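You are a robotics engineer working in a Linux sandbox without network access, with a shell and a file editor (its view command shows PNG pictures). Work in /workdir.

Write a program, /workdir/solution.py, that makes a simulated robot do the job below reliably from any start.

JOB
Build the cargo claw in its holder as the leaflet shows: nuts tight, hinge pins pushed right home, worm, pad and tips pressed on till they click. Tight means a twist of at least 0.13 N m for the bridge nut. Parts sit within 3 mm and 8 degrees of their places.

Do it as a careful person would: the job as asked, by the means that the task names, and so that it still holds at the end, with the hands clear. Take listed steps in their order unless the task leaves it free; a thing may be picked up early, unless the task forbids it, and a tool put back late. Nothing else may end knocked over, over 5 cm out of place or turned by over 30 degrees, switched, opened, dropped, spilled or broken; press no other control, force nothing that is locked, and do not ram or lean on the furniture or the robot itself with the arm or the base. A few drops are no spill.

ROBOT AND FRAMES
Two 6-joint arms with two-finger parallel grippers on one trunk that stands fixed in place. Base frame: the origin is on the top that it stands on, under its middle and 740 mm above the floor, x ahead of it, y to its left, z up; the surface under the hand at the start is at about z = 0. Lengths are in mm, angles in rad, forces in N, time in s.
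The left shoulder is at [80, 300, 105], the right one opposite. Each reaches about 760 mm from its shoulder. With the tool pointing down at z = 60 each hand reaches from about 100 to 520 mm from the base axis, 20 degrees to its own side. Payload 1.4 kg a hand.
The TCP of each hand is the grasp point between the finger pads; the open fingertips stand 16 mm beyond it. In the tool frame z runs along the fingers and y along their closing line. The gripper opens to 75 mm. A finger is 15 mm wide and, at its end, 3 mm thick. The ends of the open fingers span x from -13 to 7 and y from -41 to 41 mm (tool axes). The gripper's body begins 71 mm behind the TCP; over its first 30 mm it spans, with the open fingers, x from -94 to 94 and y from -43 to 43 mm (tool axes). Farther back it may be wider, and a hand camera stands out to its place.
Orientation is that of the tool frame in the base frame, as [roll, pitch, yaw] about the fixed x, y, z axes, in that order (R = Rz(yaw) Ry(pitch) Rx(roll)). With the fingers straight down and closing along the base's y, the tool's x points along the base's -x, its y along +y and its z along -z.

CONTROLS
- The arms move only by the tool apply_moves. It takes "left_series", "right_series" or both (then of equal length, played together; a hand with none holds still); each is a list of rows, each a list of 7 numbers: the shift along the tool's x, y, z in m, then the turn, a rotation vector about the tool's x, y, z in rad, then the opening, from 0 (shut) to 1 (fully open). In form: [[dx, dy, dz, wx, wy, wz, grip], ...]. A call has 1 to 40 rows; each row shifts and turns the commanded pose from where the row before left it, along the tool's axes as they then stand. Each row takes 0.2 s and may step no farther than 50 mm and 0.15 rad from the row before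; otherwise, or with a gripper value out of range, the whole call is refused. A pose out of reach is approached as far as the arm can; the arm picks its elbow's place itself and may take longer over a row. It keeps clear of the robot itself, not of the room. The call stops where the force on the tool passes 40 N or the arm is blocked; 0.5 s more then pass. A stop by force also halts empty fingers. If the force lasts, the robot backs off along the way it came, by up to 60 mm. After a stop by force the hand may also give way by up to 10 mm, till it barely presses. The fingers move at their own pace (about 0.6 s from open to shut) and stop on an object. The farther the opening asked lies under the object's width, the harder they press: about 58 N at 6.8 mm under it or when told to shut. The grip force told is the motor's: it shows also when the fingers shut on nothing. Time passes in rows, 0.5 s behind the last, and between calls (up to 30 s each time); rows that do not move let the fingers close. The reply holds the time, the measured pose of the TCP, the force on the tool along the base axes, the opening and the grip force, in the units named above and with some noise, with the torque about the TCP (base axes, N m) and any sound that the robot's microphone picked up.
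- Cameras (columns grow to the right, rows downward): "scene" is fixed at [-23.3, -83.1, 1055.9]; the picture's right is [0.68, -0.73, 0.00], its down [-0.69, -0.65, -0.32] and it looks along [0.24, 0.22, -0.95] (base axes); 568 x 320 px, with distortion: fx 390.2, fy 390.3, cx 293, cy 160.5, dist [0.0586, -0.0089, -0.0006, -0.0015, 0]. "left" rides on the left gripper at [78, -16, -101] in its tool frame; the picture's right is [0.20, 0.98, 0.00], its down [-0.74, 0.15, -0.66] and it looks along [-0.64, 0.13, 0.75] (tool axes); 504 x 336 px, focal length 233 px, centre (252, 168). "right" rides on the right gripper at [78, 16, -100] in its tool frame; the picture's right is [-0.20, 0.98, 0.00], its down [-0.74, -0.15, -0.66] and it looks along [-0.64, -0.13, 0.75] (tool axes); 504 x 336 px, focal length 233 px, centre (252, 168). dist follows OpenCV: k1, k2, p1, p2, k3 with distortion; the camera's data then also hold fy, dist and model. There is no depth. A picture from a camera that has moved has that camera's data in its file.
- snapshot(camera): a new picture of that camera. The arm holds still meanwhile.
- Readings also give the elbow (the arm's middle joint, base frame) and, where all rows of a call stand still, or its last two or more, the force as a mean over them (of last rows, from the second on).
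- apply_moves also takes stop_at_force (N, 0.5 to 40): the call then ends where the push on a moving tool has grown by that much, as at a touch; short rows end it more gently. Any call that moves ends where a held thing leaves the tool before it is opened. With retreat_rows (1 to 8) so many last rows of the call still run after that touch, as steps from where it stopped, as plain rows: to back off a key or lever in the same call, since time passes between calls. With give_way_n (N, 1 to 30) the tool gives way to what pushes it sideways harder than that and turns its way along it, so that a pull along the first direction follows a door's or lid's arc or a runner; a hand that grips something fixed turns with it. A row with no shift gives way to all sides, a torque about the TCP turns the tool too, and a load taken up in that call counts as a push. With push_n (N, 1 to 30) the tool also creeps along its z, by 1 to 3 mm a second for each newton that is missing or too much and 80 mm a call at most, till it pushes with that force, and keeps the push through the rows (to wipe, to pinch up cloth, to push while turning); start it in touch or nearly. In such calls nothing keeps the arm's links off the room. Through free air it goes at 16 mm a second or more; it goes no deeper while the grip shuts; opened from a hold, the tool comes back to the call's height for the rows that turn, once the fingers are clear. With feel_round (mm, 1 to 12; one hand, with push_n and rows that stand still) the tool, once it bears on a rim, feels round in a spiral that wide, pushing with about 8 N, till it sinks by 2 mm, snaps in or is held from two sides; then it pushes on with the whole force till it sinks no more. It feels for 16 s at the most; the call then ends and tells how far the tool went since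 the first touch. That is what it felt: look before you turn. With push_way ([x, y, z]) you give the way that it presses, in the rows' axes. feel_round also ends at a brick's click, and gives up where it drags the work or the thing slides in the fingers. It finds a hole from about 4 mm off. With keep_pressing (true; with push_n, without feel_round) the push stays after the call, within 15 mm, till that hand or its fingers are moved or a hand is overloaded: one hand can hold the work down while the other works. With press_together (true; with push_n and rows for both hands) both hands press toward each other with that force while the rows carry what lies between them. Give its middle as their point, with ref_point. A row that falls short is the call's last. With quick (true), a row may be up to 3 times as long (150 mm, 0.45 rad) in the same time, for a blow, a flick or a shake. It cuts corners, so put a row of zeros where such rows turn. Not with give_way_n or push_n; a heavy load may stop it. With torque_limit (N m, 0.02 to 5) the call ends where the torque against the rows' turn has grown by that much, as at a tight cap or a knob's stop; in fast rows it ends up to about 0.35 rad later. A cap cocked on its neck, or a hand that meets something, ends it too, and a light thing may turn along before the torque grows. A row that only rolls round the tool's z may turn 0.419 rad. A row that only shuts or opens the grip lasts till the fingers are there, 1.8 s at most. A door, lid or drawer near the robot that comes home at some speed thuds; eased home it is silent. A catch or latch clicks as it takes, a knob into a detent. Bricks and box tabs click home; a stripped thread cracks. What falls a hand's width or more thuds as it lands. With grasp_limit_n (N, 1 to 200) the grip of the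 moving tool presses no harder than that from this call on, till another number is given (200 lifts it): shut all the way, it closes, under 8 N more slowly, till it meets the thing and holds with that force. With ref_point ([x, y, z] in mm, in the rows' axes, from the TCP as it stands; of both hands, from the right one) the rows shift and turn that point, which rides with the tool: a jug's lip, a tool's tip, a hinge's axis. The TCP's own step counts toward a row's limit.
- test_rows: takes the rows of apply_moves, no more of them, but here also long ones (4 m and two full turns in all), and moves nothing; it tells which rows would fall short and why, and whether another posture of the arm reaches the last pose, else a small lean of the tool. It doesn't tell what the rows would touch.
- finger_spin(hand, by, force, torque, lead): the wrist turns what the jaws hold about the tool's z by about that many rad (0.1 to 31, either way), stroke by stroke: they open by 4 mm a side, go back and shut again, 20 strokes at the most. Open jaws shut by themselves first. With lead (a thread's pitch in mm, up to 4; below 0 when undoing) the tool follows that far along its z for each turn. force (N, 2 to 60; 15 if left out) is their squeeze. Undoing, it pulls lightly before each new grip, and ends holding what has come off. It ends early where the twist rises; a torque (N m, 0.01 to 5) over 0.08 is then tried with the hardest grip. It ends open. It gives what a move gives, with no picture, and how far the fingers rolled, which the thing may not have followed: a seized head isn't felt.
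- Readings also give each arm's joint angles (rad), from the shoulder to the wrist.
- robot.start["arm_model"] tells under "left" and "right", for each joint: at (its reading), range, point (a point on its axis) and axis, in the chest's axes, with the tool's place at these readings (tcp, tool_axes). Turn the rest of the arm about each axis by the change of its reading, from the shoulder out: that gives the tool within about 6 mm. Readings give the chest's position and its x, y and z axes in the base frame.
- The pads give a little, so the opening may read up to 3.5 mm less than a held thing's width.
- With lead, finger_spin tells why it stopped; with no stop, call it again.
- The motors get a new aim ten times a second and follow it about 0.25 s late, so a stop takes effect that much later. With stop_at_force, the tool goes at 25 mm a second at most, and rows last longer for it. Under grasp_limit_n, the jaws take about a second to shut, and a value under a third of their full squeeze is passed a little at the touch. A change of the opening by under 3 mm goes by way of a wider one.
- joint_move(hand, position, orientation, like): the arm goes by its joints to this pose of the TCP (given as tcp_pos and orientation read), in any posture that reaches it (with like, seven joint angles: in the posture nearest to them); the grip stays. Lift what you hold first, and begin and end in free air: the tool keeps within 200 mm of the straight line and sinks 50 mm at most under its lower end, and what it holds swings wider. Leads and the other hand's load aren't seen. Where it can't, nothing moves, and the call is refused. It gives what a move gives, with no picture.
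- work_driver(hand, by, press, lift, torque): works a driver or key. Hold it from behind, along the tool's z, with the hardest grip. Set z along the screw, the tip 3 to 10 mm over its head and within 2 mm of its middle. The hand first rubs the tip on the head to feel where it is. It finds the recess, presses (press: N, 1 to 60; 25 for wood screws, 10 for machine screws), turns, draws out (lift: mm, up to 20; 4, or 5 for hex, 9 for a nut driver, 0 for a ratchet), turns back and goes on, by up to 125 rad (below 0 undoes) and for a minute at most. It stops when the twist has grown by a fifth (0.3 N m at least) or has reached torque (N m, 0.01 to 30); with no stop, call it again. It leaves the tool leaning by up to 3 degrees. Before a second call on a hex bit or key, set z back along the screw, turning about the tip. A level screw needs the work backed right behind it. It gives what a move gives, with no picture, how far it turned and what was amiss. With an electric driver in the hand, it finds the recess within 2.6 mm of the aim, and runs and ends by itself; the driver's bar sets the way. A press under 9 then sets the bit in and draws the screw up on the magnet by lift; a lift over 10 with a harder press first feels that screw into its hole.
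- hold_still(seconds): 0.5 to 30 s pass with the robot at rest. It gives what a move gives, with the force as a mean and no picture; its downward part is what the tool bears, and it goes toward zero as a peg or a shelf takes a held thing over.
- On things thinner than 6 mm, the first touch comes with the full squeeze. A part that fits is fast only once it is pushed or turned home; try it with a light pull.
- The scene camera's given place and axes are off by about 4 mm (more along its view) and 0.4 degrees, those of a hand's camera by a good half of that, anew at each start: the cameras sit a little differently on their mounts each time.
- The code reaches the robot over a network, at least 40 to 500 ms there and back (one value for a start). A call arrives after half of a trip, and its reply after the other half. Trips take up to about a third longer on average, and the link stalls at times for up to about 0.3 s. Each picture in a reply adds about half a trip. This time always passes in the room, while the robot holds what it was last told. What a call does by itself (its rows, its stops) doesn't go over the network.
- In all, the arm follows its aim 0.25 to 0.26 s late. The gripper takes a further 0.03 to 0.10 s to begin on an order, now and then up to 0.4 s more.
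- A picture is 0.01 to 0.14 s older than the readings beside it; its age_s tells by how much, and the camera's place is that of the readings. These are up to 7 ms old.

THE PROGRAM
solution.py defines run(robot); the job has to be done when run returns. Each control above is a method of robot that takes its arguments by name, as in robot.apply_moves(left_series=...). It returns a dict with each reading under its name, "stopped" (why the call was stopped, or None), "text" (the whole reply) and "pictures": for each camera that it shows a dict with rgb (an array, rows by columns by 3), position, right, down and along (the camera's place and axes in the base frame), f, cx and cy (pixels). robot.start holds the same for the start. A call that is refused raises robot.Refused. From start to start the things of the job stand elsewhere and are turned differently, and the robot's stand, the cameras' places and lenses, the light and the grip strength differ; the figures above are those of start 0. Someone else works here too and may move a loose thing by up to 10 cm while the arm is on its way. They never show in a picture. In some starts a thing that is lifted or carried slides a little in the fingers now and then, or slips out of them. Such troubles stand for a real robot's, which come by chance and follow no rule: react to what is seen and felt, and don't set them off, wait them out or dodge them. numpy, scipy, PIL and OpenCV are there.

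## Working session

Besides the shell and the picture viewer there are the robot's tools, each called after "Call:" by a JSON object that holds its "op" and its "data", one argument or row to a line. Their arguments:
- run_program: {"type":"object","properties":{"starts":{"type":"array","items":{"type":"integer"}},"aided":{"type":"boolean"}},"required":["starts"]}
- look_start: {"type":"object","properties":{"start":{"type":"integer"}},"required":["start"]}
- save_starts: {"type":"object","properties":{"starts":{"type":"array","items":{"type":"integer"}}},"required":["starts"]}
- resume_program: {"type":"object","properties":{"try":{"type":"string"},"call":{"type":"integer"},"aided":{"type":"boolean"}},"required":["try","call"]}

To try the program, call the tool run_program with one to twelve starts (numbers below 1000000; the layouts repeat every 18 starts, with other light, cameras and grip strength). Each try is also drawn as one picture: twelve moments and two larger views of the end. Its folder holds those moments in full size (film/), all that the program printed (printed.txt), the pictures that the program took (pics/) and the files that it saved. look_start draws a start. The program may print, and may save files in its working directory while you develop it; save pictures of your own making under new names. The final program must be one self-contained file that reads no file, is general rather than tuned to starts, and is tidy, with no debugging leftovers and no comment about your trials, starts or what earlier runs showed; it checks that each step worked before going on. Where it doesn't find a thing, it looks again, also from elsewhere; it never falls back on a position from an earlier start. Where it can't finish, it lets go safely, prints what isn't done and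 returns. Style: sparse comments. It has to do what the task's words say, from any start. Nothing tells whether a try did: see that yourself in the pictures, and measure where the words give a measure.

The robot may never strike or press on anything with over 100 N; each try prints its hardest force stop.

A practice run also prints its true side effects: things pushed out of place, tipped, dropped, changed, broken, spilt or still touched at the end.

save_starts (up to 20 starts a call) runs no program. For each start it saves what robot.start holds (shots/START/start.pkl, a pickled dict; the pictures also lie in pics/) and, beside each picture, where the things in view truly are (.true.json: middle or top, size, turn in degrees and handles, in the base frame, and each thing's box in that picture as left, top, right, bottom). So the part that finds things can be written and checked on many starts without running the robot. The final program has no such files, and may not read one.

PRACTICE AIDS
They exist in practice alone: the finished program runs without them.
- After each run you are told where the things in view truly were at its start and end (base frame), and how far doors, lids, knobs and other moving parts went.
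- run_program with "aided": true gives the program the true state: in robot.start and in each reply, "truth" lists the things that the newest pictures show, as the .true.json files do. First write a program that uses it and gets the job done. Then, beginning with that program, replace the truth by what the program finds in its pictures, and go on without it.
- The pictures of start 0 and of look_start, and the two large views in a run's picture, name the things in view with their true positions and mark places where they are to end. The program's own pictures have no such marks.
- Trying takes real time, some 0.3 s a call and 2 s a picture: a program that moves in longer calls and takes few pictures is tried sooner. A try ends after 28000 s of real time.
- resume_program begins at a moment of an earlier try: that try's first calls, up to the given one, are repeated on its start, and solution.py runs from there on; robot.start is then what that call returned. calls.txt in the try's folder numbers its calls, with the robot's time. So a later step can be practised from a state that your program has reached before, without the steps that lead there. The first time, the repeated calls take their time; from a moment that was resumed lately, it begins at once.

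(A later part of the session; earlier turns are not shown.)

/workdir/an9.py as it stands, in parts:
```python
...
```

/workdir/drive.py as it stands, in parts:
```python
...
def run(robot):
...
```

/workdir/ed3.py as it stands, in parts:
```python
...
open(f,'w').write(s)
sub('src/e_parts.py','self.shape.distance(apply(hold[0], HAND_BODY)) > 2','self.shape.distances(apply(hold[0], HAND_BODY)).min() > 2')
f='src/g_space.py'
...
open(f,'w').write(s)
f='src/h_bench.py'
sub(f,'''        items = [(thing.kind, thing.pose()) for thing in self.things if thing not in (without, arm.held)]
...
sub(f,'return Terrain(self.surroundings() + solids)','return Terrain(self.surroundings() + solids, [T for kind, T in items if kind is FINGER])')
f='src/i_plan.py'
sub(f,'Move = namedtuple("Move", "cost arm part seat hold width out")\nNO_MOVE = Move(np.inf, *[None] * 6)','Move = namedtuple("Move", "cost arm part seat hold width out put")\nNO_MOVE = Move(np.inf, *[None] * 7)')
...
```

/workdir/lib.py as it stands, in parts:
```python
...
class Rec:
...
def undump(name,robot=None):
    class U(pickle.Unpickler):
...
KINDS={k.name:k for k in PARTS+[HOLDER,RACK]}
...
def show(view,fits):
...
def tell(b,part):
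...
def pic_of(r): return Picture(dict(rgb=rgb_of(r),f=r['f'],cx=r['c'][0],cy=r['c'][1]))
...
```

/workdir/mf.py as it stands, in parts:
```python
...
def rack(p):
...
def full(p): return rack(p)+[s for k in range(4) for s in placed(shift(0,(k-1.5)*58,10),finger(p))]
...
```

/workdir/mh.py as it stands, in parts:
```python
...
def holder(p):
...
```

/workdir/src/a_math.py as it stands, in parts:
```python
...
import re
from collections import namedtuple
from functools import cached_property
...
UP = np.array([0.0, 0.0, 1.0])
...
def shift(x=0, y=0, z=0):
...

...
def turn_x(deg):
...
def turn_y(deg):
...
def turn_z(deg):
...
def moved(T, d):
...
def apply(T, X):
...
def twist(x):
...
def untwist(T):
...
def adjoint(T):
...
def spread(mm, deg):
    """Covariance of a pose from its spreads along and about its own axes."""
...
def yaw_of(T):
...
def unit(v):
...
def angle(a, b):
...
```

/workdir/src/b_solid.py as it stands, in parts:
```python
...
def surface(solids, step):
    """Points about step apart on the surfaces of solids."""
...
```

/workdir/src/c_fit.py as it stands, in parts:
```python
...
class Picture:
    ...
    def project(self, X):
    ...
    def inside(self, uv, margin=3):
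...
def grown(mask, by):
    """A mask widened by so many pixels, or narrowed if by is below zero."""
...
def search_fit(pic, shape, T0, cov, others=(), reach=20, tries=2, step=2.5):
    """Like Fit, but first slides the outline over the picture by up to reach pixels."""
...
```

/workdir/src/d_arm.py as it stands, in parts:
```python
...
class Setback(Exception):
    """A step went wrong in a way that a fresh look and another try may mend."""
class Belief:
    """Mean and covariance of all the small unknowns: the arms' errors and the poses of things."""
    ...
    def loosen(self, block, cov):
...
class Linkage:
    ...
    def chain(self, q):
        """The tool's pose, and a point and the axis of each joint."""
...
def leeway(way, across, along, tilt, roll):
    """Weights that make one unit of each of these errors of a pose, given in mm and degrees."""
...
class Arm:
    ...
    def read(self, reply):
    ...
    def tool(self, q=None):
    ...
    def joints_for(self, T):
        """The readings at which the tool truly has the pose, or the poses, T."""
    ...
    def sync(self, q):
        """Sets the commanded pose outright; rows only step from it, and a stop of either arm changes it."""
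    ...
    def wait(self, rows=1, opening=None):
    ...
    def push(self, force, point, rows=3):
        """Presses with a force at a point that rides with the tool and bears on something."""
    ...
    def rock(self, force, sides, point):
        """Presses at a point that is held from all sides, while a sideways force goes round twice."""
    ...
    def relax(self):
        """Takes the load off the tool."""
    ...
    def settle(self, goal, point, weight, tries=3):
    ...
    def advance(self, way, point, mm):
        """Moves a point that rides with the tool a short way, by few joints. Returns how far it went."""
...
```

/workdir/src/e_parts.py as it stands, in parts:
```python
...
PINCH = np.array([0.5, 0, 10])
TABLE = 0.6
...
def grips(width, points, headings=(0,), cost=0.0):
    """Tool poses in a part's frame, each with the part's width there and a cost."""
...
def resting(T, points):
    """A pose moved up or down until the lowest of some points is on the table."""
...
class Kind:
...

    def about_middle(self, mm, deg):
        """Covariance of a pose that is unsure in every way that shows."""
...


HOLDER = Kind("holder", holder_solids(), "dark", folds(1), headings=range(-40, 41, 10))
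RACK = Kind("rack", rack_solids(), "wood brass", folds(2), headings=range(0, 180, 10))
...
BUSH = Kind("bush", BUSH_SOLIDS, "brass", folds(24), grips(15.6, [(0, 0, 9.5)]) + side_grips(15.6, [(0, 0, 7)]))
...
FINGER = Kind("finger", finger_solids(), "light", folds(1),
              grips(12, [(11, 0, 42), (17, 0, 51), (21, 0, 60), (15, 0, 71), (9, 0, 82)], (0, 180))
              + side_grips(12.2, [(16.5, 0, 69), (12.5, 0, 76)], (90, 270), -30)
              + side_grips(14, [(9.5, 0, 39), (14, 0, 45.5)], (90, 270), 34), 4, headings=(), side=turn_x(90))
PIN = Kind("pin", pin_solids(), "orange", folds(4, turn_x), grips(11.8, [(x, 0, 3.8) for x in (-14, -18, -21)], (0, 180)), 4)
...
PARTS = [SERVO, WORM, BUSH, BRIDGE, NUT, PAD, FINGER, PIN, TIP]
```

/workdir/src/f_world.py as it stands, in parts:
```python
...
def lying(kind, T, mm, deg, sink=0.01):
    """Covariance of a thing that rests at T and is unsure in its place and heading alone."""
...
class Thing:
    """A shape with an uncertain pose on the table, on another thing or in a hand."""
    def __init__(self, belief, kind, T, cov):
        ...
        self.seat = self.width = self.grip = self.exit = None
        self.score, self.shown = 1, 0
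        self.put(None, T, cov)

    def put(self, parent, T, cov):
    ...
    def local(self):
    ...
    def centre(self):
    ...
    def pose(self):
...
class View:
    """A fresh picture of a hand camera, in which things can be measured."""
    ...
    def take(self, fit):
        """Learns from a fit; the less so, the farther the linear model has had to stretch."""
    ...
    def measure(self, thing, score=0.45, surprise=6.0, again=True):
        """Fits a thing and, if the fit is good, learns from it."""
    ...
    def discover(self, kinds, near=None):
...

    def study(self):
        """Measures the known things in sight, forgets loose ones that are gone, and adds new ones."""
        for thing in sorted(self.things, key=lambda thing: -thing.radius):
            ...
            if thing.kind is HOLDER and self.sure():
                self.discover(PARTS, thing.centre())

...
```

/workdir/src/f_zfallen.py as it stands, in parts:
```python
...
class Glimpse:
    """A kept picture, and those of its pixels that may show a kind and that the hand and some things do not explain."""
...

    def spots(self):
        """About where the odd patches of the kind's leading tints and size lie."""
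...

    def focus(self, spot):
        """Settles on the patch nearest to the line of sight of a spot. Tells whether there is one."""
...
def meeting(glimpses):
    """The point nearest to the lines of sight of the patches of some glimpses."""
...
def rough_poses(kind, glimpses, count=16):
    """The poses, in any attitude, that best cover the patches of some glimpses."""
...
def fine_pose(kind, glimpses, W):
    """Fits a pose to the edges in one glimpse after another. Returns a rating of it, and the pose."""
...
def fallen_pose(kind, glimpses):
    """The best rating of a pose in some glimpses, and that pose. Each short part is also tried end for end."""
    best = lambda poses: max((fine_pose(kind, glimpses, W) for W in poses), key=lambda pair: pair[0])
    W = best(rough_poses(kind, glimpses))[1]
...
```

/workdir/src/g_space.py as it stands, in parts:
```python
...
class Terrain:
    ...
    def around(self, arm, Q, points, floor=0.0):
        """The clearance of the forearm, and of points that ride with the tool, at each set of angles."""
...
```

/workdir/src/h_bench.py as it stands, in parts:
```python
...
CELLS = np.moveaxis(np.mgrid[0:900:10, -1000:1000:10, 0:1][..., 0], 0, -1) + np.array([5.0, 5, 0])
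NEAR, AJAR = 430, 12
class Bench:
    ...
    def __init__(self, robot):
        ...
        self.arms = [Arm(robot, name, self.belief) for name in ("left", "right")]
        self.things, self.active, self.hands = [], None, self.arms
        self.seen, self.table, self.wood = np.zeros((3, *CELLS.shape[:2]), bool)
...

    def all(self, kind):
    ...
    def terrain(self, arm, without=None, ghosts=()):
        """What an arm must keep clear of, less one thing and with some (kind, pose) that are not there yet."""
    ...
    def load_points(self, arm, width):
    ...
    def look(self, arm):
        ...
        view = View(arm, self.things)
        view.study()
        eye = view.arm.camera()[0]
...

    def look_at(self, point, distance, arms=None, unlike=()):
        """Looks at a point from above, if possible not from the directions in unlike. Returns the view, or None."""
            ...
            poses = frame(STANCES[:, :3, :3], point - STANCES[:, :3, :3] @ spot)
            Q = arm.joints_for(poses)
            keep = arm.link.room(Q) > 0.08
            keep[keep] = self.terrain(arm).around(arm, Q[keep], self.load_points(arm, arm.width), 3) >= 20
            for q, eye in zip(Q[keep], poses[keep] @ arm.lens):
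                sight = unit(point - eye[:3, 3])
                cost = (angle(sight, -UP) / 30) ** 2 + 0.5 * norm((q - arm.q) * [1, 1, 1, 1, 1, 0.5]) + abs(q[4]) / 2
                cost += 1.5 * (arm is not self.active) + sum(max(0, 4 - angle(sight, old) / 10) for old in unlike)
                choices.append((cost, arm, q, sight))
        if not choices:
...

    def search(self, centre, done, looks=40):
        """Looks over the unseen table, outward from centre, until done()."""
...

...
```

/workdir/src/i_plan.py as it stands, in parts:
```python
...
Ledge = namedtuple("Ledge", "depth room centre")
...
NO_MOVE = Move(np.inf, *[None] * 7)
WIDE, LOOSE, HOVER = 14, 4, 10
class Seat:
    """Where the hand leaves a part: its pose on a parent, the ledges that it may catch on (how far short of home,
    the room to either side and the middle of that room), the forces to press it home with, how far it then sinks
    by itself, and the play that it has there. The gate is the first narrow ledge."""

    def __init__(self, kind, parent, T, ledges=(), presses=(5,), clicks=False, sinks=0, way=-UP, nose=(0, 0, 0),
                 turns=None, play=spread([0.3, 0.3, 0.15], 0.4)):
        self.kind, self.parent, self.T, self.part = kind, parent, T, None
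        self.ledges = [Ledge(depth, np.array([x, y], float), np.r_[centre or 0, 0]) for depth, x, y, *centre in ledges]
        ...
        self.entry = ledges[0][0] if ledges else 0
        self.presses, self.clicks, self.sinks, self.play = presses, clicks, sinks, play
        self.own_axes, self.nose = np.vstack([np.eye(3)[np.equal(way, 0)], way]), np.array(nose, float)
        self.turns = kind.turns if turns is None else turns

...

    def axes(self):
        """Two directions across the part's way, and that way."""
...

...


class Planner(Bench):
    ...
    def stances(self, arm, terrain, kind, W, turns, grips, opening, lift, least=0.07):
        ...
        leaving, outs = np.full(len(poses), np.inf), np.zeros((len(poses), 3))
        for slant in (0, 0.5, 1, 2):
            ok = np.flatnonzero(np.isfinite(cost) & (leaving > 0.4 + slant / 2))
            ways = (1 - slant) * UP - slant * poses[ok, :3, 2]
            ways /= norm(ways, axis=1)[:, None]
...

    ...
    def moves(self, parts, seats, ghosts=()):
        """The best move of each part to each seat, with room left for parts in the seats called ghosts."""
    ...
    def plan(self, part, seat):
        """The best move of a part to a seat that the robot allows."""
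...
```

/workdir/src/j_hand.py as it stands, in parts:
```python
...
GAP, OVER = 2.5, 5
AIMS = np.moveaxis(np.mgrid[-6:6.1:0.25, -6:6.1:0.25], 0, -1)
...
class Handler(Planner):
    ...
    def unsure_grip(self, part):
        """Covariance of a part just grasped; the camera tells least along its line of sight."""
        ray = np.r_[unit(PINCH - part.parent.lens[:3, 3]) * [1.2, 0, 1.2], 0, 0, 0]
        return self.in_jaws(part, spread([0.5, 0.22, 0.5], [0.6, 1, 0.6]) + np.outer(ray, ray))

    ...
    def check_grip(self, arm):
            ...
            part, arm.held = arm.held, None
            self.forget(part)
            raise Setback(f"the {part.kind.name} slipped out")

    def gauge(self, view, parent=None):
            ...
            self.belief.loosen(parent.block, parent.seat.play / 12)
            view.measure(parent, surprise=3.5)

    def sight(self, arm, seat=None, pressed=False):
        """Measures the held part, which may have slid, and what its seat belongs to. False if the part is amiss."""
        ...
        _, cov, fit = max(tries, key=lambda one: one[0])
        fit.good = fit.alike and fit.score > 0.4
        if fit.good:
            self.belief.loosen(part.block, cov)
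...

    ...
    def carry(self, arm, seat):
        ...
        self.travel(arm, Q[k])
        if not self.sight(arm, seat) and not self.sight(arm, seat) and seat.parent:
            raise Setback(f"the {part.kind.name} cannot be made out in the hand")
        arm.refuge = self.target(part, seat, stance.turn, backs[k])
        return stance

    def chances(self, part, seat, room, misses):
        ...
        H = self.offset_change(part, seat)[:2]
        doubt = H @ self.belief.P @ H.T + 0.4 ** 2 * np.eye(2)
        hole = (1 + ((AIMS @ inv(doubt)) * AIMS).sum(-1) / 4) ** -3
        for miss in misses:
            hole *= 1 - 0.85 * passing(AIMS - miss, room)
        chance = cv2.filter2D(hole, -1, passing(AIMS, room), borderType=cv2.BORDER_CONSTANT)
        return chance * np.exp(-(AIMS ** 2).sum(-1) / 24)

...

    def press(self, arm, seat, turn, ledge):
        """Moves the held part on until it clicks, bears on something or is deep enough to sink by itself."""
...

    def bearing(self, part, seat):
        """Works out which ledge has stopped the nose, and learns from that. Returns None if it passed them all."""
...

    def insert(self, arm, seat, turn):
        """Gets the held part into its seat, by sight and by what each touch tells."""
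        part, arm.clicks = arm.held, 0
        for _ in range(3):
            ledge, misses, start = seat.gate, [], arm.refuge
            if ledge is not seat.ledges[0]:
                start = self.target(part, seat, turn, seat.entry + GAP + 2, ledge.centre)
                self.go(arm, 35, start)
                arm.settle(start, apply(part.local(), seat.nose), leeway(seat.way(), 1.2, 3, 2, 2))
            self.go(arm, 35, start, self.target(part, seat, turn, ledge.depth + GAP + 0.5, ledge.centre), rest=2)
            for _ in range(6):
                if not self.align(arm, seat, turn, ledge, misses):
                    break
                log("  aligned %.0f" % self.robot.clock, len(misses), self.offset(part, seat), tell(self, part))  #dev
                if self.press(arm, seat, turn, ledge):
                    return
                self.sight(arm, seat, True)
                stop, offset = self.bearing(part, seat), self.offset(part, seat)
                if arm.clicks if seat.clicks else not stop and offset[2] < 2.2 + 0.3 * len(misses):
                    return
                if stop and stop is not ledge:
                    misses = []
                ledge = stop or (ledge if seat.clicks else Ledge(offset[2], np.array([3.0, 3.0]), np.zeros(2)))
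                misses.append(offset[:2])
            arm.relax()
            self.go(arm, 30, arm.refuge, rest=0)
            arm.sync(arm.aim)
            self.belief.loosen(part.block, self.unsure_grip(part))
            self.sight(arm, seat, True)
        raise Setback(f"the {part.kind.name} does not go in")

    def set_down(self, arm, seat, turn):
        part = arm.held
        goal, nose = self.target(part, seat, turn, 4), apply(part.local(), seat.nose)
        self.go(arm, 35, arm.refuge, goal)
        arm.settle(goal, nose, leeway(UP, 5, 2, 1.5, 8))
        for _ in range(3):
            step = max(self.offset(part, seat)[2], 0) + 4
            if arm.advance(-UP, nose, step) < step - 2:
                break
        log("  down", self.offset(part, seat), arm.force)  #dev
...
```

```bash
cd /workdir; python an9.py '018_*' pin | cut -c1-170; ls runs/018_start7/
```

```text
t0 1406 l 0 n2 al -1.2,-0.1,5 > -0.9,-0.8,-0 -0.8,-0.0,-0 .. -0.6,1.1,2 | seen -0.6,1.1,2 [55.0, 70.0]
t1 1628 r 25 n1 al 0.0,0.3,26 > -0.5,-0.5,21 -1.4,-0.8,17 .. -1.6,-4.6,5 | seen -1.6,-3.8,5 [52.0, 71.0]
t1 1674 r 5 n2 al -0.6,0.1,4 > 0.2,-0.9,0 -1.3,-0.2,1 .. -0.6,-0.2,3 | seen -0.5,0.1,3 [55.0, 70.0]
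t1 1746 r 10 n2 al 0.6,0.4,5 > -0.1,-0.1,0 0.4,-0.2,-1 .. 0.2,-1.3,3 | seen 0.3,-1.1,3 [55.0, 70.0]
t1 1844 r 5 n4 al -1.0,-1.3,6 > -0.6,-0.9,0 -0.6,-0.6,2 .. -0.5,0.2,4 | seen -0.3,0.6,3 [55.0, 70.0]
11 1542 r 25 n1 al -0.5,-0.5,27 > 1.4,-1.4,17 0.9,-1.3,10 .. 2.6,-2.6,1 | seen -0.5,-0.4,-0 [55.0, 70.0]
11 1651 r 10 n1 al -0.6,0.3,25 > -1.2,-0.4,22 -2.4,-0.1,18 .. -0.4,-3.7,3 | seen 0.8,-2.2,2 [55.0, 71.0]
11 1697 r 35 n18 al 0.1,-0.3,26 > 0.2,-3.2,22 0.2,-5.2,24 .. 0.2,-5.2,24 | seen 0.2,-5.2,24 
13 1460 l 10 n3 al 0.7,0.5,24 > -0.5,-2.1,21 -0.4,-2.1,13 .. -1.4,-0.6,2 | seen 0.1,-1.8,1 [55.0, 70.0]
13 1577 r 30 n1 al -0.1,0.1,26 > 0.4,-0.5,20 -0.8,-1.4,19 .. 0.6,2.1,2 | seen 0.6,2.3,2 [52.0, 71.0]
13 1644 l 30 n1 al -0.0,0.4,27 > 0.0,-0.2,18 -0.0,-0.9,19 .. 0.1,1.4,-4 | seen 0.2,1.8,-4 [55.0, 70.0]
13 1694 l 5 n2 al 0.1,-0.7,5 > 0.4,-0.5,-1 -0.2,-1.1,2 .. -1.0,-1.3,4 | seen -1.0,-1.3,4 [55.0, 70.0]
14 1446 l 15 n1 al 0.2,0.1,25 > 0.5,-1.7,17 0.0,-1.1,8 .. 1.7,0.9,3 | seen -0.1,-1.5,1 [55.0, 70.0]
14 1511 r 5 n6 al -0.6,0.6,26 > -2.1,0.0,19 -1.6,-0.3,10 .. -1.3,-1.2,3 | seen 0.8,-0.7,3 [55.0, 70.0]
14 1603 r 35 n1 al 0.2,0.5,25 > 0.7,-1.1,20 0.3,-1.4,21 .. 0.3,1.1,-3 | seen 0.3,1.8,-3 [55.0, 70.0]
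14 1684 l 0 n12 al -0.3,2.1,9 > 0.3,2.4,6 0.1,1.4,2 .. 2.0,0.8,3 | seen 2.0,0.8,3 [54.0, 70.0]
15 1528 r 0 n1 al -0.6,0.3,27 > 1.2,-0.6,18 0.6,-0.8,10 .. 1.8,-1.2,2 | seen 0.5,0.2,0 [55.0, 70.0]
16 1147 r 10 n2 al 0.3,-0.2,5 > -0.0,-0.3,1 -0.2,-0.1,1 .. 0.3,-0.3,3 | seen 0.3,-0.3,3 [55.0, 70.0]
16 1261 l 30 n1 al 0.4,0.3,25 > -0.8,0.9,19 0.2,-0.5,10 .. 2.2,0.7,-5 | seen 0.8,-0.1,-4 [55.0, 70.0]
16 1318 r 30 n18 al 0.1,0.4,27 > 0.3,0.9,23 0.2,1.3,18 .. 0.3,3.0,-1 | seen -0.7,2.4,-0 [55.0, 70.0]
16 1528 l 5 n1 al 0.3,-0.2,27 > 0.4,0.0,20 0.1,-0.3,15 .. -0.1,-1.1,3 | seen -0.1,-1.3,3 [55.0, 70.0]
t2 1092 r 5 n1 al 0.2,0.1,26 > 0.8,-0.8,20 -0.2,-0.9,14 .. 1.6,-1.4,4 | seen -0.0,-0.1,0 [55.0, 70.0]
t2 1151 r 10 n2 al 0.2,-0.6,26 > 1.7,0.2,23 0.6,2.2,17 .. 3.6,-0.8,3 | seen 2.8,0.0,1 [55.0, 70.0]
t2 1214 r 35 n1 al -0.2,0.4,25 > 0.1,-0.1,21 1.4,-0.0,19 .. 2.5,-4.7,3 | seen 2.4,-3.9,3 [55.0, 70.0]
t2 1278 r 10 n1 al -0.3,0.2,27 > 0.7,0.8,22 -0.3,1.5,2 .. 3.5,2.2,4 | seen 3.4,2.3,2 [55.0, 70.0]
t3 1399 r 5 n1 al 0.4,-0.1,26 > 0.3,0.1,19 -0.4,-0.4,11 .. -1.4,-2.0,2 | seen -1.4,-2.0,2 [55.0, 70.0]
t3 1508 r 0 n3 al 1.3,0.1,26 > 1.3,-0.2,23 -0.7,1.5,13 .. -1.8,-0.5,4 | seen -2.6,-0.3,3 [55.0, 70.0]
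t3 1571 r 30 n1 al 0.1,-0.2,26 > 0.2,-0.5,20 -0.5,-1.2,21 .. 0.5,1.9,-2 | seen 0.5,2.2,-2 [55.0, 70.0]
t3 1644 l 5 n12 al 1.2,-0.1,3 > 1.5,0.2,1 1.3,-0.1,1 .. -0.2,0.0,3 | seen -0.2,0.0,3 [55.0, 70.0]
t5 1301 r 25 n18 al 0.9,-1.4,26 > 0.6,-1.0,23 0.5,-2.1,24 .. 0.5,-2.1,24 | seen 0.9,-1.3,23 [0.0, 12.0]
t5 1571 l 10 n1 al -0.0,0.8,26 > -0.2,1.8,21 -0.6,2.5,3 .. 1.1,3.1,2 | seen -0.1,0.3,-1 [55.0, 70.0]
t5 1645 r 30 n4 al 0.1,-0.4,8 > 0.6,-1.5,3 0.2,-1.5,1 .. -1.1,0.9,-2 | seen -1.1,1.1,-2 [55.0, 70.0]
t5 1759 r 10 n1 al 0.1,-0.8,26 > 0.0,-0.5,22 -2.7,-0.1,14 .. -4.1,-2.2,4 | seen -4.0,-1.5,2 [55.0, 70.0]
t5 1828 l 5 n1 al 0.1,0.5,27 > 0.5,0.5,18 0.4,0.3,9 .. 3.0,-0.3,2 | seen 3.0,-0.4,3 [55.0, 70.0]
t7 1165 r 5 n1 al 0.5,-0.6,25 > 0.3,-0.6,18 -0.9,0.1,10 .. -0.5,-0.5,2 | seen -0.5,-0.5,2 [55.0, 70.0]
t7 1260 r 10 n4 al 0.4,-1.0,7 > -0.6,-1.7,6 -0.6,-0.8,1 .. -1.9,0.1,4 | seen -1.9,0.1,4 [55.0, 70.0]
t7 1346 r 5 n4 al 0.7,0.8,25 > 0.8,0.7,21 1.7,0.3,13 .. 0.3,-1.2,4 | seen -0.4,-1.1,3 [55.0, 70.0]
t7 1413 r 30 n9 al 0.6,0.8,5 > 1.9,-0.2,6 1.6,-0.6,6 .. 1.1,2.3,1 | seen 1.1,2.5,1 [54.0, 70.0]
t9 963 l 5 n1 al -0.5,0.6,27 > -0.7,1.2,21 -0.6,0.7,19 .. 0.8,-0.8,1 | seen 0.7,-0.4,1 [55.0, 70.0]
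t9 1013 l 10 n1 al 0.8,-0.5,26 > 0.6,0.0,20 0.3,1.0,14 .. 2.0,2.1,2 | seen 2.2,2.0,2 [55.0, 70.0]
t9 1112 l 10 n1 al -0.5,-0.1,24 > -0.3,-0.8,21 0.7,1.4,1 .. 3.2,0.2,3 | seen 0.3,1.3,1 [54.0, 70.0]
t9 1152 l 25 n1 al -0.6,0.3,25 > -0.5,0.7,20 -0.1,-0.3,12 .. 0.4,1.0,-2 | seen 0.3,1.4,-2 [55.0, 70.0]
bench.pkl
bench1023.pkl
bench1062.pkl
bench1100.pkl
bench118.pkl
bench147.pkl
bench192.pkl
bench219.pkl
bench246.pkl
bench429.pkl
bench510.pkl
bench576.pkl
bench613.pkl
bench647.pkl
bench707.pkl
bench794.pkl
bench844.pkl
bench91.pkl
bench953.pkl
bench993.pkl
calls.txt
end.pkl
film
film.png
log.txt
mine
pics
printed.txt
rec.pkl
solution.py
start.pkl
```

```bash
cd /workdir; cat > t14.py <<'E'
"offline: pin depth from views that see the holder"
from lib import *
import copy
def study(run):
    R=Rec('runs/'+run); b=undump(f'runs/{run}/end.pkl'); pins=[t for t in b.things if t.kind is PIN and t.parent]
    out={i:[] for i in range(len(pins))}
    for n,r in enumerate(R.rec):
        if 'fits' not in r: continue
        H=[f for f in r['fits'] if f[0]=='holder' and f[2]]
        if not H or sum(k=='pin' and norm((inv(H[0][1])@T)[:2,3])<60 for k,T in r['items'])<4 or not any(k=='tip' for k,T in [(f[0],0) for f in r['fits']]): continue
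        pic=pic_of(r); TH=H[0][1]; A=b.arms[r['h']=='right']; w=r['w'][r['h']=='right']; L=inv(r['lens'])
        hand=[(PALM,L)]+[(JAWS[s],L@shift(0,s*w/2)) for s in JAWS]
        for i,p in enumerate(pins):
            T=TH@p.seat.T; P=apply(T,PIN.middle)
            if not pic.inside(pic.project(P),10) or not 60<angle(P,T[:3,0])<120: continue
            others=hand+[(KINDS[k].shape,U) for k,U in r['items'] if norm(U[:3,3]-T[:3,3])>6 or k!='pin']
            A0=adjoint(shift(3))
            cov=A0@spread([5,0.4,0.4],[4,3,3])@A0.T
            f=search_fit(pic,PIN.shape,T,cov,others,12,step=1.3)
            if f.count>15:
                d=untwist(inv(T)@f.T); out[i].append((n,round(f.score,2),f.count,int(norm(P)),round(-d[0],1),round(np.sqrt(f.cov[0,0]),2)))
    TR=[t for r in R.rec[-12:] for t in r['truth'] or [] if t['name']=='hinge pin']
    for i,p in enumerate(pins):
        m=[t for t in TR if norm(t['centre']-p.centre())<15]
        good=[o for o in out[i] if o[1]>0.5]
        print(run[-2:],i,(np.array(m[-1]['centre']),m[-1]['foot_top_z']) if m else '', len(out[i]), ' '.join('%.1f(%.2f,%d)'%(o[4],o[1],o[3]) for o in good[:9]))
for s in sys.argv[1].split(','): study('018_start'+s)
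E
python t14.py 2,5,16,7,13,14
```

```text
t2 0 (array([ 349., -209.,   62.]), [55.0, 70.0]) 4 -0.0(0.87,212) 0.0(0.87,206) 0.0(0.87,202) 0.1(0.87,202)
t2 1 (array([ 368., -144.,   62.]), [55.0, 70.0]) 4 0.4(0.52,209) 1.5(0.59,202) 1.5(0.62,201) -0.0(0.65,201)
t2 2 (array([ 302., -125.,   62.]), [55.0, 70.0]) 0 
t2 3 (array([ 284., -190.,   62.]), [55.0, 70.0]) 10 0.4(0.85,224) 0.5(0.84,217) 0.5(0.85,215) 0.5(0.85,216) 0.5(0.85,216) 0.4(0.84,214) 0.5(0.85,216) 0.5(0.85,213) 0.6(0.85,217)
t5 0 (array([348., -60.,  62.]), [55.0, 70.0]) 1 2.3(0.85,201)
t5 1 (array([284., -40.,  62.]), [55.0, 70.0]) 9 0.5(0.83,224) 0.5(0.83,210) 0.5(0.83,208) 0.6(0.84,211) 0.4(0.84,208) 0.5(0.84,209) 0.4(0.84,207) 0.7(0.81,208) 0.7(0.84,223)
t5 2 (array([367.,   6.,  62.]), [55.0, 70.0]) 5 0.1(0.87,245) -0.2(0.87,235) -0.1(0.87,245) -0.2(0.58,212)
t5 3 (array([303.,  25.,  62.]), [55.0, 70.0]) 0 
16 0 (array([302., -25.,  62.]), [55.0, 70.0]) 0 
16 1 (array([ 349., -109.,   62.]), [55.0, 70.0]) 0 
16 2 (array([367., -43.,  62.]), [55.0, 70.0]) 8 1.0(0.58,204) -0.5(0.56,211) -0.7(0.87,245) -0.6(0.87,235) -0.6(0.87,231) -0.5(0.87,233) -0.6(0.87,242)
16 3 (array([284., -90.,  62.]), [55.0, 70.0]) 5 1.0(0.80,224) 1.1(0.79,211) 1.3(0.80,210) 0.8(0.81,212) 1.1(0.80,222)
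t7 0 (array([303., -25.,  62.]), [55.0, 70.0]) 0 
t7 1 (array([ 346., -112.,   62.]), [54.0, 70.0]) 0 
t7 2 (array([283., -90.,  62.]), [55.0, 70.0]) 5 0.4(0.82,229) 0.6(0.82,217) 0.8(0.80,215) 0.6(0.81,217) 0.5(0.85,229)
t7 3 (array([368., -45.,  62.]), [55.0, 70.0]) 6 0.8(0.85,249) 1.0(0.87,239) 1.1(0.87,239) 1.0(0.83,236) 1.0(0.86,239) 1.0(0.87,248)
13 0 (array([368.,  56.,  62.]), [55.0, 70.0]) 22 -0.0(0.86,235) 0.3(0.85,232) 0.5(0.86,226) 0.5(0.87,233) 0.6(0.87,220) 0.6(0.87,234) 0.3(0.86,224) 0.8(0.86,232) 0.7(0.87,217)
13 1 (array([303.,  75.,  62.]), [55.0, 70.0]) 0 
13 2 (array([343., -14.,  61.]), [51.0, 71.0]) 0 
13 3 (array([284.,  10.,  62.]), [55.0, 70.0]) 9 0.1(0.85,205) 0.1(0.85,205) 0.2(0.85,205) 0.2(0.86,206) 0.2(0.85,204) 0.1(0.84,207) 0.3(0.86,206) 0.1(0.85,207) 0.3(0.85,218)
14 0 (array([ 349., -109.,   62.]), [55.0, 70.0]) 1 
14 1 (array([283., -90.,  62.]), [55.0, 70.0]) 3 0.7(0.84,219) 0.5(0.80,212) 0.5(0.84,223)
14 2 (array([368., -43.,  62.]), [55.0, 70.0]) 5 -0.5(0.59,212) -0.3(0.67,214) -0.1(0.87,241) 0.2(0.87,235) 0.1(0.86,245)
14 3 (array([305., -23.,  62.]), [55.0, 70.0]) 0 
```

```bash
cd /workdir; cat > ed1.py <<'E'
from sub import sub
f='src/j_hand.py'
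sub(f,'''        ray = np.r_[unit(PINCH - part.parent.lens[:3, 3]) * [1.2, 0, 1.2], 0, 0, 0]
''','''        ray = unit(PINCH - part.parent.lens[:3, 3])
        ray = np.r_[ray * [1, 0, 1] * 0.75 / np.clip(-part.parent.tool()[2, :3] @ ray, 0.3, 0.68), 0, 0, 0]
''')
sub(f,'''            view.measure(parent, surprise=3.5)

''','''            fit, slack = view.measure(parent, surprise=3.5), 16 * parent.seat.play
            if not fit.good and (wide := view.fit(parent, slack)).alike and wide.score > max(0.55, fit.score + 0.1):
                log("    parent moved", wide.change * [1, 1, 1, 57, 57, 57], "%.2f %.2f" % (fit.score, wide.score))  #dev
                self.belief.loosen(parent.block, slack)
                view.take(wide)

''')
sub(f,"fit.good = fit.alike and fit.score > 0.4\n","fit.good = fit.score > 0.4 and (fit.alike or fit.surprise < 3 and fit.count > 15)\n")
sub(f,"            self.forget(part)\n            view.study()\n","            self.forget(part)\n")
sub(f,'''0.4 ** 2 * np.eye(2)
        hole = (1 + ((AIMS @ inv(doubt)) * AIMS).sum(-1) / 4) ** -3
        for miss in misses:
            hole *= 1 - 0.85 *''','''0.6 ** 2 * np.eye(2)
        hole = (1 + ((AIMS @ inv(doubt)) * AIMS).sum(-1) / 3) ** -2.5
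        for miss in misses:
            hole *= 1 - 0.9 *''')
sub(f,"sum(-1) / 24)","sum(-1) / 40)")
s=open(f).read()
a,b=s.index("    def press("),s.index("    def bearing(")
s=s[:a]+'''    def press(self, arm, seat, turn, ledge, vigour):
        """Moves the held part on until it clicks, bears on something or is deep enough to sink by itself.
        Returns the offset at which its nose came to the ledge."""
        part, efforts = arm.held, [(force, rocking) for force in seat.presses for rocking in (False, True)]
        nose, start = apply(part.local(), seat.nose), self.offset(part, seat)
        step = max(start[2] - ledge.depth, 0) + OVER
        free = arm.advance(seat.way(), nose, step) > step - 2.5
        touch = (2 * start + self.offset(part, seat)) / 3
        for _ in range(16):
            self.check_grip(arm)
            offset = self.offset(part, seat)
            log("  pressed", free, offset, arm.force, arm.clicked)  #dev
            if self.taken(arm, seat) or offset[2] < -7:
                break
            if free and offset[2] > 1.5:
                step = min(offset[2] + (not seat.sinks), 9)
                centre = next((ahead.centre for ahead in seat.ledges if ahead.depth < offset[2]), 0)
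                aside = np.where((ledge.room < 2) & (offset[2] < ledge.depth), offset[:2], centre)
                self.go(arm, 25, self.target(part, seat, turn, offset[2] - step, aside))
                free = offset[2] - self.offset(part, seat)[2] > step - 2
                continue
            inside = seat.gate.depth - offset[2]
            efforts = [(force, rocking) for force, rocking in efforts if
                       (inside > 4 and offset[2] > seat.jams if rocking else inside > 1.5 or force == seat.presses[0])]
            if not efforts:
                break
            force, rocking = efforts[0]
            if rocking:
                log("  rock", force)  #dev
                arm.rock(0.8 * force * seat.way(), 2.5 * seat.axes()[:2], nose)
            else:
                arm.push(force * vigour ** (inside > 1.5) * seat.way(), nose)
            free = offset[2] - self.offset(part, seat)[2] > 1.5
            efforts = efforts[not free:]
        return touch[:2]

    def taken(self, arm, seat):
        """Whether the seat has clicked, or the part is where it sinks by itself."""
        return arm.clicked if seat.clicks else seat.sinks and self.offset(arm.held, seat)[2] < 1.5

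'''+s[b:]
a,b=s.index("    def insert("),len(s)
s=s[:a]+'''    def insert(self, arm, seat, turn):
        """Gets the held part into its seat, by sight and by what each touch tells."""
        part, arm.clicked, misses = arm.held, False, defaultdict(list)
        for vigour in (1, 1.25, 1.45):
            ledge, start = seat.gate, arm.refuge
            if ledge is not seat.ledges[0]:
                start = self.target(part, seat, turn, seat.entry + GAP + 2, ledge.centre)
                self.go(arm, 35, start)
                arm.settle(start, apply(part.local(), seat.nose), leeway(seat.way(), 1.2, 3, 2, 2))
            self.go(arm, 35, start, self.target(part, seat, turn, ledge.depth + GAP + 0.5, ledge.centre), rest=2)
            for count in range(6):
                if not self.align(arm, seat, turn, ledge, misses[ledge.depth]):
                    break
                log("  aligned %.0f" % self.robot.clock, len(misses[ledge.depth]), self.offset(part, seat), tell(self, part))  #dev
                touch = self.press(arm, seat, turn, ledge, vigour)
                if self.taken(arm, seat):
                    return
                before = self.offset(part, seat)
                self.sight(arm, seat, True)
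                stop, offset = self.bearing(part, seat), self.offset(part, seat)
                if arm.clicked if seat.clicks else not stop and offset[2] < seat.slack + 0.3 * count:
                    return
                stop = stop or (ledge if seat.clicks else Ledge(offset[2], np.array([3.0, 3.0]), np.zeros(2)))
                misses[stop.depth].append(touch + (offset - before)[:2] if stop is ledge else offset[:2])
                ledge = stop
            arm.relax()
            self.go(arm, 30, arm.refuge, rest=0)
            arm.sync(arm.aim)
            self.belief.loosen(part.block, self.unsure_grip(part))
            self.sight(arm, seat, True)
        part.suspect = True
        raise Setback(f"the {part.kind.name} does not go in")

    def set_down(self, arm, seat, turn):
        part = arm.held
        goal, foot = self.target(part, seat, turn, 4), apply(part.local(), part.middle)
        self.go(arm, 35, arm.refuge, goal)
        arm.settle(goal, foot, leeway(UP, 5, 2, 1.5, 8))
        for _ in range(3):
            step = max(apply(arm.tool(), self.load_points(arm, arm.width))[:, 2].min() - TABLE, 0) + 4
            if arm.advance(-UP, foot, step) < step - 2:
                break
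        log("  down", self.offset(part, seat), arm.force)  #dev

    def unseat(self, part, T):
        """Counts a part that stands short of its seat, at T, as loose again."""
        seat = part.seat
        part.put(None, T, spread(1, 1))
        seat.part, part.seat = None, None
        part.exit = -seat.way() * (seat.entry + seat.sinks + HOVER - self.offset(part, seat)[2])

    def check_seated(self, view, part, clicked):
        seat = part.seat
        way = np.r_[part.pose()[:3, :3].T @ seat.way(), 0, 0, 0]
        home, short = view.fit(part), view.fit(part, np.outer(way, way) * 6 ** 2)
        log("  check", "%.2f %.2f %.1f" % (home.score, short.score, -short.change @ way))  #dev
        seen_short = short.alike and -short.change @ way > seat.slack and short.score > max(home.score + 0.12, 0.5)
        if not clicked if seat.clicks else seen_short:
            self.unseat(part, part.pose() @ twist(short.change))
            raise Setback(f"the {part.kind.name} is not home")

    def release(self, arm, seat, stance):
        """Lets go of a part that is in its seat or on the table, and looks whether it stays."""
        part, kind = arm.held, seat.kind
        arm.relax()
        if seat.clicks and not arm.clicked:
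            arm.push(seat.presses[-1] * seat.way(), apply(part.local(), seat.nose))
            arm.relax()
        W = part.pose()
        arm.wait(2, part.width + LOOSE)
        arm.held, arm.refuge = None, moved(arm.tool(), stance.out)
        if seat.parent:
            part.put(seat.parent, moved(seat.T, -seat.sinks * UP), seat.play)
            seat.part, part.seat = part, seat
        elif kind.stands(seat.T):
            W = kind.stood(W)
            part.put(None, W, lying(kind, W, 3, 4))
        else:
            part.put(None, W, spread(3, 4))
            part.suspect = True
        self.leave(arm)
        view = View(arm, self.things)
        self.gauge(view)
        if seat.parent:
            self.check_seated(view, part, arm.clicked)
        fit = view.measure(part, surprise=3.5 if seat.parent else 6)
        show(view, FITS[::-1])  #dev
        log("  released %.0f" % self.robot.clock, part.kind.name, fit.good, self.belief.x[part.block] * [1, 1, 1, 57, 57, 57], tell(self, part))  #dev
        if not seat.parent and (part.suspect or not fit.good):
            self.forget(part)

    def place(self, arm, seat):
        stance = self.carry(arm, seat)
        if seat.parent:
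            self.insert(arm, seat, stance.turn)
        else:
            self.set_down(arm, seat, stance.turn)
        self.release(arm, seat, stance)
'''
open(f,'w').write(s)
sub(f,'''seat.parent:
            raise Setback(f"the {part.kind.name} cannot be made out''','''seat.parent:
            part.suspect = True
            raise Setback(f"the {part.kind.name} cannot be made out''')
sub('src/a_math.py',"from collections import namedtuple","from collections import defaultdict, namedtuple")
sub('src/f_world.py',"self.score, self.shown = 1, 0\n","self.score, self.shown, self.suspect = 1, 0, False\n")
sub('src/f_world.py',"def study(self):\n        \"\"\"Measures the known things in sight, forgets loose ones that are gone, and adds new ones.","def study(self, kinds):\n        \"\"\"Measures the known things in sight, forgets loose ones that are gone, and adds new ones of some kinds.")
sub('src/f_world.py',"self.discover(PARTS, thing.centre())","self.discover(kinds, thing.centre())")
sub('src/e_parts.py','''    def about_middle(''','''    def stood(self, T):
        """The pose on the table into which a part settles that is nearly upright at T."""
        T = T @ self.turns[(T @ self.turns)[:, 2, 2].argmax()]
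        level = turn_z(yaw_of(T)) @ self.upright
        return moved(level, (apply(T, self.middle) - apply(level, self.middle)) * [1, 1, 0])

    def about_middle(''')

f='src/f_zfallen.py'
s=open(f).read()
a=s.index("    best = lambda poses")
s=s[:a]+'''    rated = [fine_pose(kind, glimpses, W) for W in rough_poses(kind, glimpses)]
    best = lambda: max(rated, key=lambda pair: pair[0])
    flips = [shift(*kind.middle) @ turn @ shift(*-kind.middle) for turn in (turn_x(180), turn_y(180), turn_z(180))]
    rated += [fine_pose(kind, glimpses, best()[1] @ flip) for flip in flips if kind is not BUSH]
    return best()
'''
s=s.replace("Each short part is also tried end for end.","The likeliest one is also tried end for end.")
open(f,'w').write(s)

f='src/i_plan.py'
sub(f,'''    the room to either side and the middle of that room), the forces to press it home with, how far it then sinks
    by itself, and the play that it has there. The gate is the first narrow ledge."""

    def __init__(self, kind, parent, T, ledges=(), presses=(5,), clicks=False, sinks=0, way=-UP, nose=(0, 0, 0),
                 turns=None, play=spread([0.3, 0.3, 0.15], 0.4)):''','''    the room to either side and the middle of that room), the forces to press it home with, how far it then sinks
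    by itself, how far short of home a stop means that it jams, how far short it may seem when it is home,
    and the play that it has there. The gate is the first narrow ledge."""

    def __init__(self, kind, parent, T, ledges=(), presses=(5,), clicks=False, sinks=0, jams=np.inf, slack=2.2,
                 way=-UP, nose=(0, 0, 0), turns=None, play=spread([0.3, 0.3, 0.15], 0.4)):''')
sub(f,"self.presses, self.clicks, self.sinks, self.play = presses, clicks, sinks, play\n","self.presses, self.clicks, self.sinks, self.jams, self.slack, self.play = presses, clicks, sinks, jams, slack, play\n")
sub(f,'''        Q = arm.joints_for(poses)
        room, cost = arm.link.room(Q), np.full(len(Q), np.inf)
        tilt = np.degrees(np.arccos(np.clip(-poses[:, 2, 2], -1, 1)))
        ok = (room > least) & (tilt < 68)
        clear, awkward = terrain.around(arm, Q[ok], points), 0.5 * Q[ok, 4] ** 2 + np.maximum(tilt[ok] - 46, 0) / 5
        cost[ok] = np.where(clear > 0, 0.12 / room[ok] + 3.5 / np.maximum(clear, 1) + awkward, np.inf)
        return cost
''','''        tilt, cant = np.degrees([np.arccos(np.clip(-poses[:, 2, 2], -1, 1)), np.arcsin(np.minimum(abs(poses[:, 2, 1]), 1))])
        cost, ok = np.full(len(poses), np.inf), np.flatnonzero((tilt < 68) & (cant < 42))
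        Q = arm.joints_for(poses[ok])
        room = arm.link.room(Q)
        ok, Q, room = ok[room > least], Q[room > least], room[room > least]
        awkward = 0.5 * Q[:, 4] ** 2 + np.maximum(tilt[ok] - 46, 0) / 5 + np.maximum(cant[ok] - 7, 0) / 6
        clear = terrain.around(arm, Q, points)
        cost[ok] = np.where(clear > 0, 0.12 / room + 3.5 / np.maximum(clear, 1) + awkward, np.inf)
        return cost
''')
sub(f,'''        for slant in (0, 0.5, 1, 2):
            ok = np.flatnonzero(np.isfinite(cost) & (leaving > 0.4 + slant / 2))
''','''        # Only on an upright part, held from above, can the jaws leave in another way than straight back.
        plain = np.outer((grips[:, 2, 2] < -0.6) & (abs(grips[:, 2, 1]) < 0.15), (W @ turns)[:, 2, 2] > 0.98).ravel()
        for slant in (0, 0.5, 1, 2):
            ok = np.flatnonzero(np.isfinite(cost) & (leaving > 0.4 + slant / 2) & (plain | (slant == 1)))
''')
s=open(f).read()
a=s.index("    def spots(")
s=s[:a]+'''    def spots(self, kind, rest, askew=False):
        """For a few places on bare table, the roomiest and handiest first, a seat for each heading of a part
        in the pose rest. If askew, the part may also be let go with a small tilt."""
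        taken = np.vstack([apply(thing.pose(), thing.shape.V)[::3, :2] for thing in self.things if not thing.parent])
        plate = apply(self.holder.pose(), surface(HOLDER.shape.solids[:1], 20))[:, :2]
        cells = CELLS[::2, ::2][(self.table & (CELLS[..., 0] > 110) & (CELLS[..., 0] < NEAR - 30))[::2, ::2]]
        room = norm(cells[:, None, :2] - np.vstack([taken, plate]), axis=2).min(1) - kind.radius
        reach = np.array([norm(cells - arm.link.base, axis=1) for arm in self.hands])
        worth = np.where((room > 22) & (reach.min(0) > 170), np.minimum(room, 60) - reach.max(0) / 5, -np.inf)
        rest, turns = moved(rest, -apply(rest, kind.middle) * [1, 1, 0]), kind.turns
        if askew and kind not in (FINGER, PIN):
            tilts = [turn_y(-15), turn_y(15)] + [turn_x(-15), turn_x(15)] * (kind.period > 90)
            turns = np.array([*turns, *(inv(rest) @ resting(rest @ turn @ tilt, kind.shape.V) for turn in turns for tilt in tilts)])
        headings = np.arange(0, kind.period if rest[2, 2] > 0.99 else 360, 30)
        for _ in range(8):
            if np.isfinite(worth.max()):
                spot = cells[worth.argmax()]
                worth[norm(cells - spot, axis=1) < 90] = -np.inf
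                yield [Seat(kind, None, shift(*spot) @ turn_z(heading) @ rest, turns=turns) for heading in headings]

    def relay(self, part, spots, seats, fair):
        """The move to the best of some stops on the way to any of some seats, with the cost of both legs."""
        best = np.inf, None
        for k, stops in enumerate(spots):
            first = self.moves([part], stops)
            stops = [stop for stop in stops if first[part, stop].cost < best[0]]
            probes = [Thing(Belief(), part.kind, stop.pose(), 0) for stop in stops]
            second = self.moves(probes, seats) if stops else {}
            costs = [(first[part, stop].cost + min(second[probe, seat].cost for seat in seats), stop)
                     for stop, probe in zip(stops, probes)]
            best = min([best, *costs], key=lambda pair: pair[0])
            log("  relay", np.round([c for c, _ in costs], 1))  #dev
            if best[0] < fair + 3 * k:
                break
        move = self.plan(part, best[1]) if best[1] else NO_MOVE
        return move if move is NO_MOVE else move._replace(cost=best[0])

    def next_move(self, part, seat):
        """The move of a part to its seat, or first to a handier place. A fallen part is stood up first, if it can be,
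        and for that it may have to be laid on its side."""
        kind, move = part.kind, self.plan(part, seat)
        fallen = not kind.stands(part.pose())
        if fallen or move.cost > 9:
            detour = self.relay(part, self.spots(kind, kind.upright, fallen), [seat], 22 if fallen else 8)
            move = detour if detour.cost < move.cost + 15 * fallen else move
        if fallen and move is NO_MOVE:
            stands = next(self.spots(kind, kind.upright, True), None)
            move = self.relay(part, self.spots(kind, kind.side), stands, 35) if stands else move
        return move
'''
open(f,'w').write(s)

f='src/h_bench.py'
sub(f,"self.things, self.active, self.hands = [], None, self.arms","self.things, self.active, self.hands, self.sought = [], None, self.arms, PARTS")
sub(f,"view.study()","view.study(self.sought)")
s=open(f).read()
a=s.index("    def search(")
s=s[:a]+'''    def views_over(self, centre, looks=40):
        """Views of the unseen table, outward from centre."""
        reach, off = np.min([norm(CELLS - arm.link.base, axis=2) for arm in self.hands], 0), norm((CELLS - centre)[..., :2], axis=2)
        within = (reach < 640) & (reach > 90) & (norm(CELLS, axis=2) > 60) & (CELLS[..., 0] < 640) & (off < 700)
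        aimed = np.zeros_like(self.seen)
        while looks:
            wanted = ~self.seen * (CELLS[..., 1] > self.ends[0] - 60) * (CELLS[..., 1] < self.ends[1] + 60)
            wanted = within / (1 + (off / 300) ** 2) * (wanted + 30 * self.wood * (not self.all(RACK)))
            gain = cv2.GaussianBlur(wanted, (0, 0), 8, borderType=cv2.BORDER_CONSTANT) * (wanted > 0) * ~aimed
            if gain.max() < 0.004:
                return
            spot = CELLS.reshape(-1, 3)[gain.argmax()]
            aimed |= norm(CELLS - spot, axis=2) < 70
            view = next(self.views_round(spot, (310, 400, 230)), None)
            log("search", spot, bool(view), "%.3f" % gain.max(), len(self.things))  #dev
            if view:
                looks -= 1
                yield view

    def views_round(self, point, distances, arms=None):
        """Views of a point from one side after another."""
        sights = []
        for distance in distances:
            if view := self.look_at(point, distance, arms, sights):
                sights.append(view.sight)
                yield view

    def look_for(self, kinds, views):
        """Takes views until all things of some kinds are known. Tells whether they are."""
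        return any(all(len(self.all(kind)) >= kind.count for kind in kinds) for _ in itertools.chain([None], views))

    def survey(self):
        """Finds the holder and the rack, gauges both arms on the holder, then finds the parts."""
        self.seen[:] = False
        if not self.look_for((HOLDER, RACK), self.views_over(np.array([300.0, 0, 0]))):
            raise Setback("the holder or the rack was not found")
        self.seen[:] = False
        self.holder, self.rack = self.all(HOLDER)[0], self.all(RACK)[0]
        self.hands = [arm for arm in sorted(self.arms, key=lambda arm: arm is not self.active)
                      if len(list(self.views_round(self.holder.centre(), (200, 260, 200), [arm]))) > 1]
        self.look_for([FINGER], self.views_round(self.rack.centre(), (290, 250, 330, 290)))
        self.look_for(PARTS, self.views_over(self.holder.centre()))

    def examine(self, kind, spot):
        """Looks at a spot from several sides, and adds the part that lies there, if any."""
        glimpses = []
        for count, view in enumerate(self.views_round(spot, (210, 170, 170, 200, 260))):
            glimpse = Glimpse(view, kind, self.things)
            if glimpse.focus(spot):
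                glimpses.append(glimpse)
                spot[:] = meeting(glimpses)
            log("  glimpse #%d" % (len(RECORD) - 1), len(glimpses), spot)  #dev
            if len(glimpses) == 3 or count - len(glimpses) > 0:
                break
        rating, W = fallen_pose(kind, glimpses) if len(glimpses) > 1 else (0, None)
        if rating > 0.5 and len(self.all(kind)) < kind.count:
            on_foot = kind.stands(W) and apply(W, kind.shape.V)[:, 2].min() < 4.5
            W = kind.stood(W) if on_foot else W
            self.things.append(Thing(self.belief, kind, W, lying(kind, W, 2, 3) if on_foot else kind.about_middle(1.2, 3)))
            log("FOUND %.0f" % self.robot.clock, kind.name, "%.2f" % rating, on_foot, apply(W, kind.middle), W[:3, 2], W[:3, 0], tell(self, self.things[-1]))  #dev

    def inspections(self, kind, views):
        """Examines each patch in some views that may be a part of a kind."""
        tried = []
        for view in views:
            for spot in list(Glimpse(view, kind, self.things).spots()):
                cell = tuple(np.clip((spot - CELLS[0, 0])[:2] / 10, 0, np.subtract(CELLS.shape[:2], 1)).astype(int))
                on_table = spot[0] < NEAR or grown(self.table, 3)[cell]
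                log("  spot", spot, on_table)  #dev
                if on_table and len(tried) < 10 and all(norm(spot - old) > 30 for old in tried):
                    tried += [spot]
                    yield self.examine(kind, spot)
            yield

    def recover(self, kind, near):
        """Looks for missing parts, however they may lie."""
        self.seen[:], self.sought = False, ()
        try:
            views = itertools.chain(self.views_round(near * [1, 1, 0], (280, 330)), self.views_over(near, 16))
            self.look_for([kind], self.inspections(kind, views))
        finally:
            self.sought = PARTS
'''
open(f,'w').write(s)
E
python ed1.py; git -C /workdir status >/dev/null 2>&1; grep -n "seen\[:\]" bak/src_2240/h_bench.py
```

```text
172:            self.seen[:] = False
```

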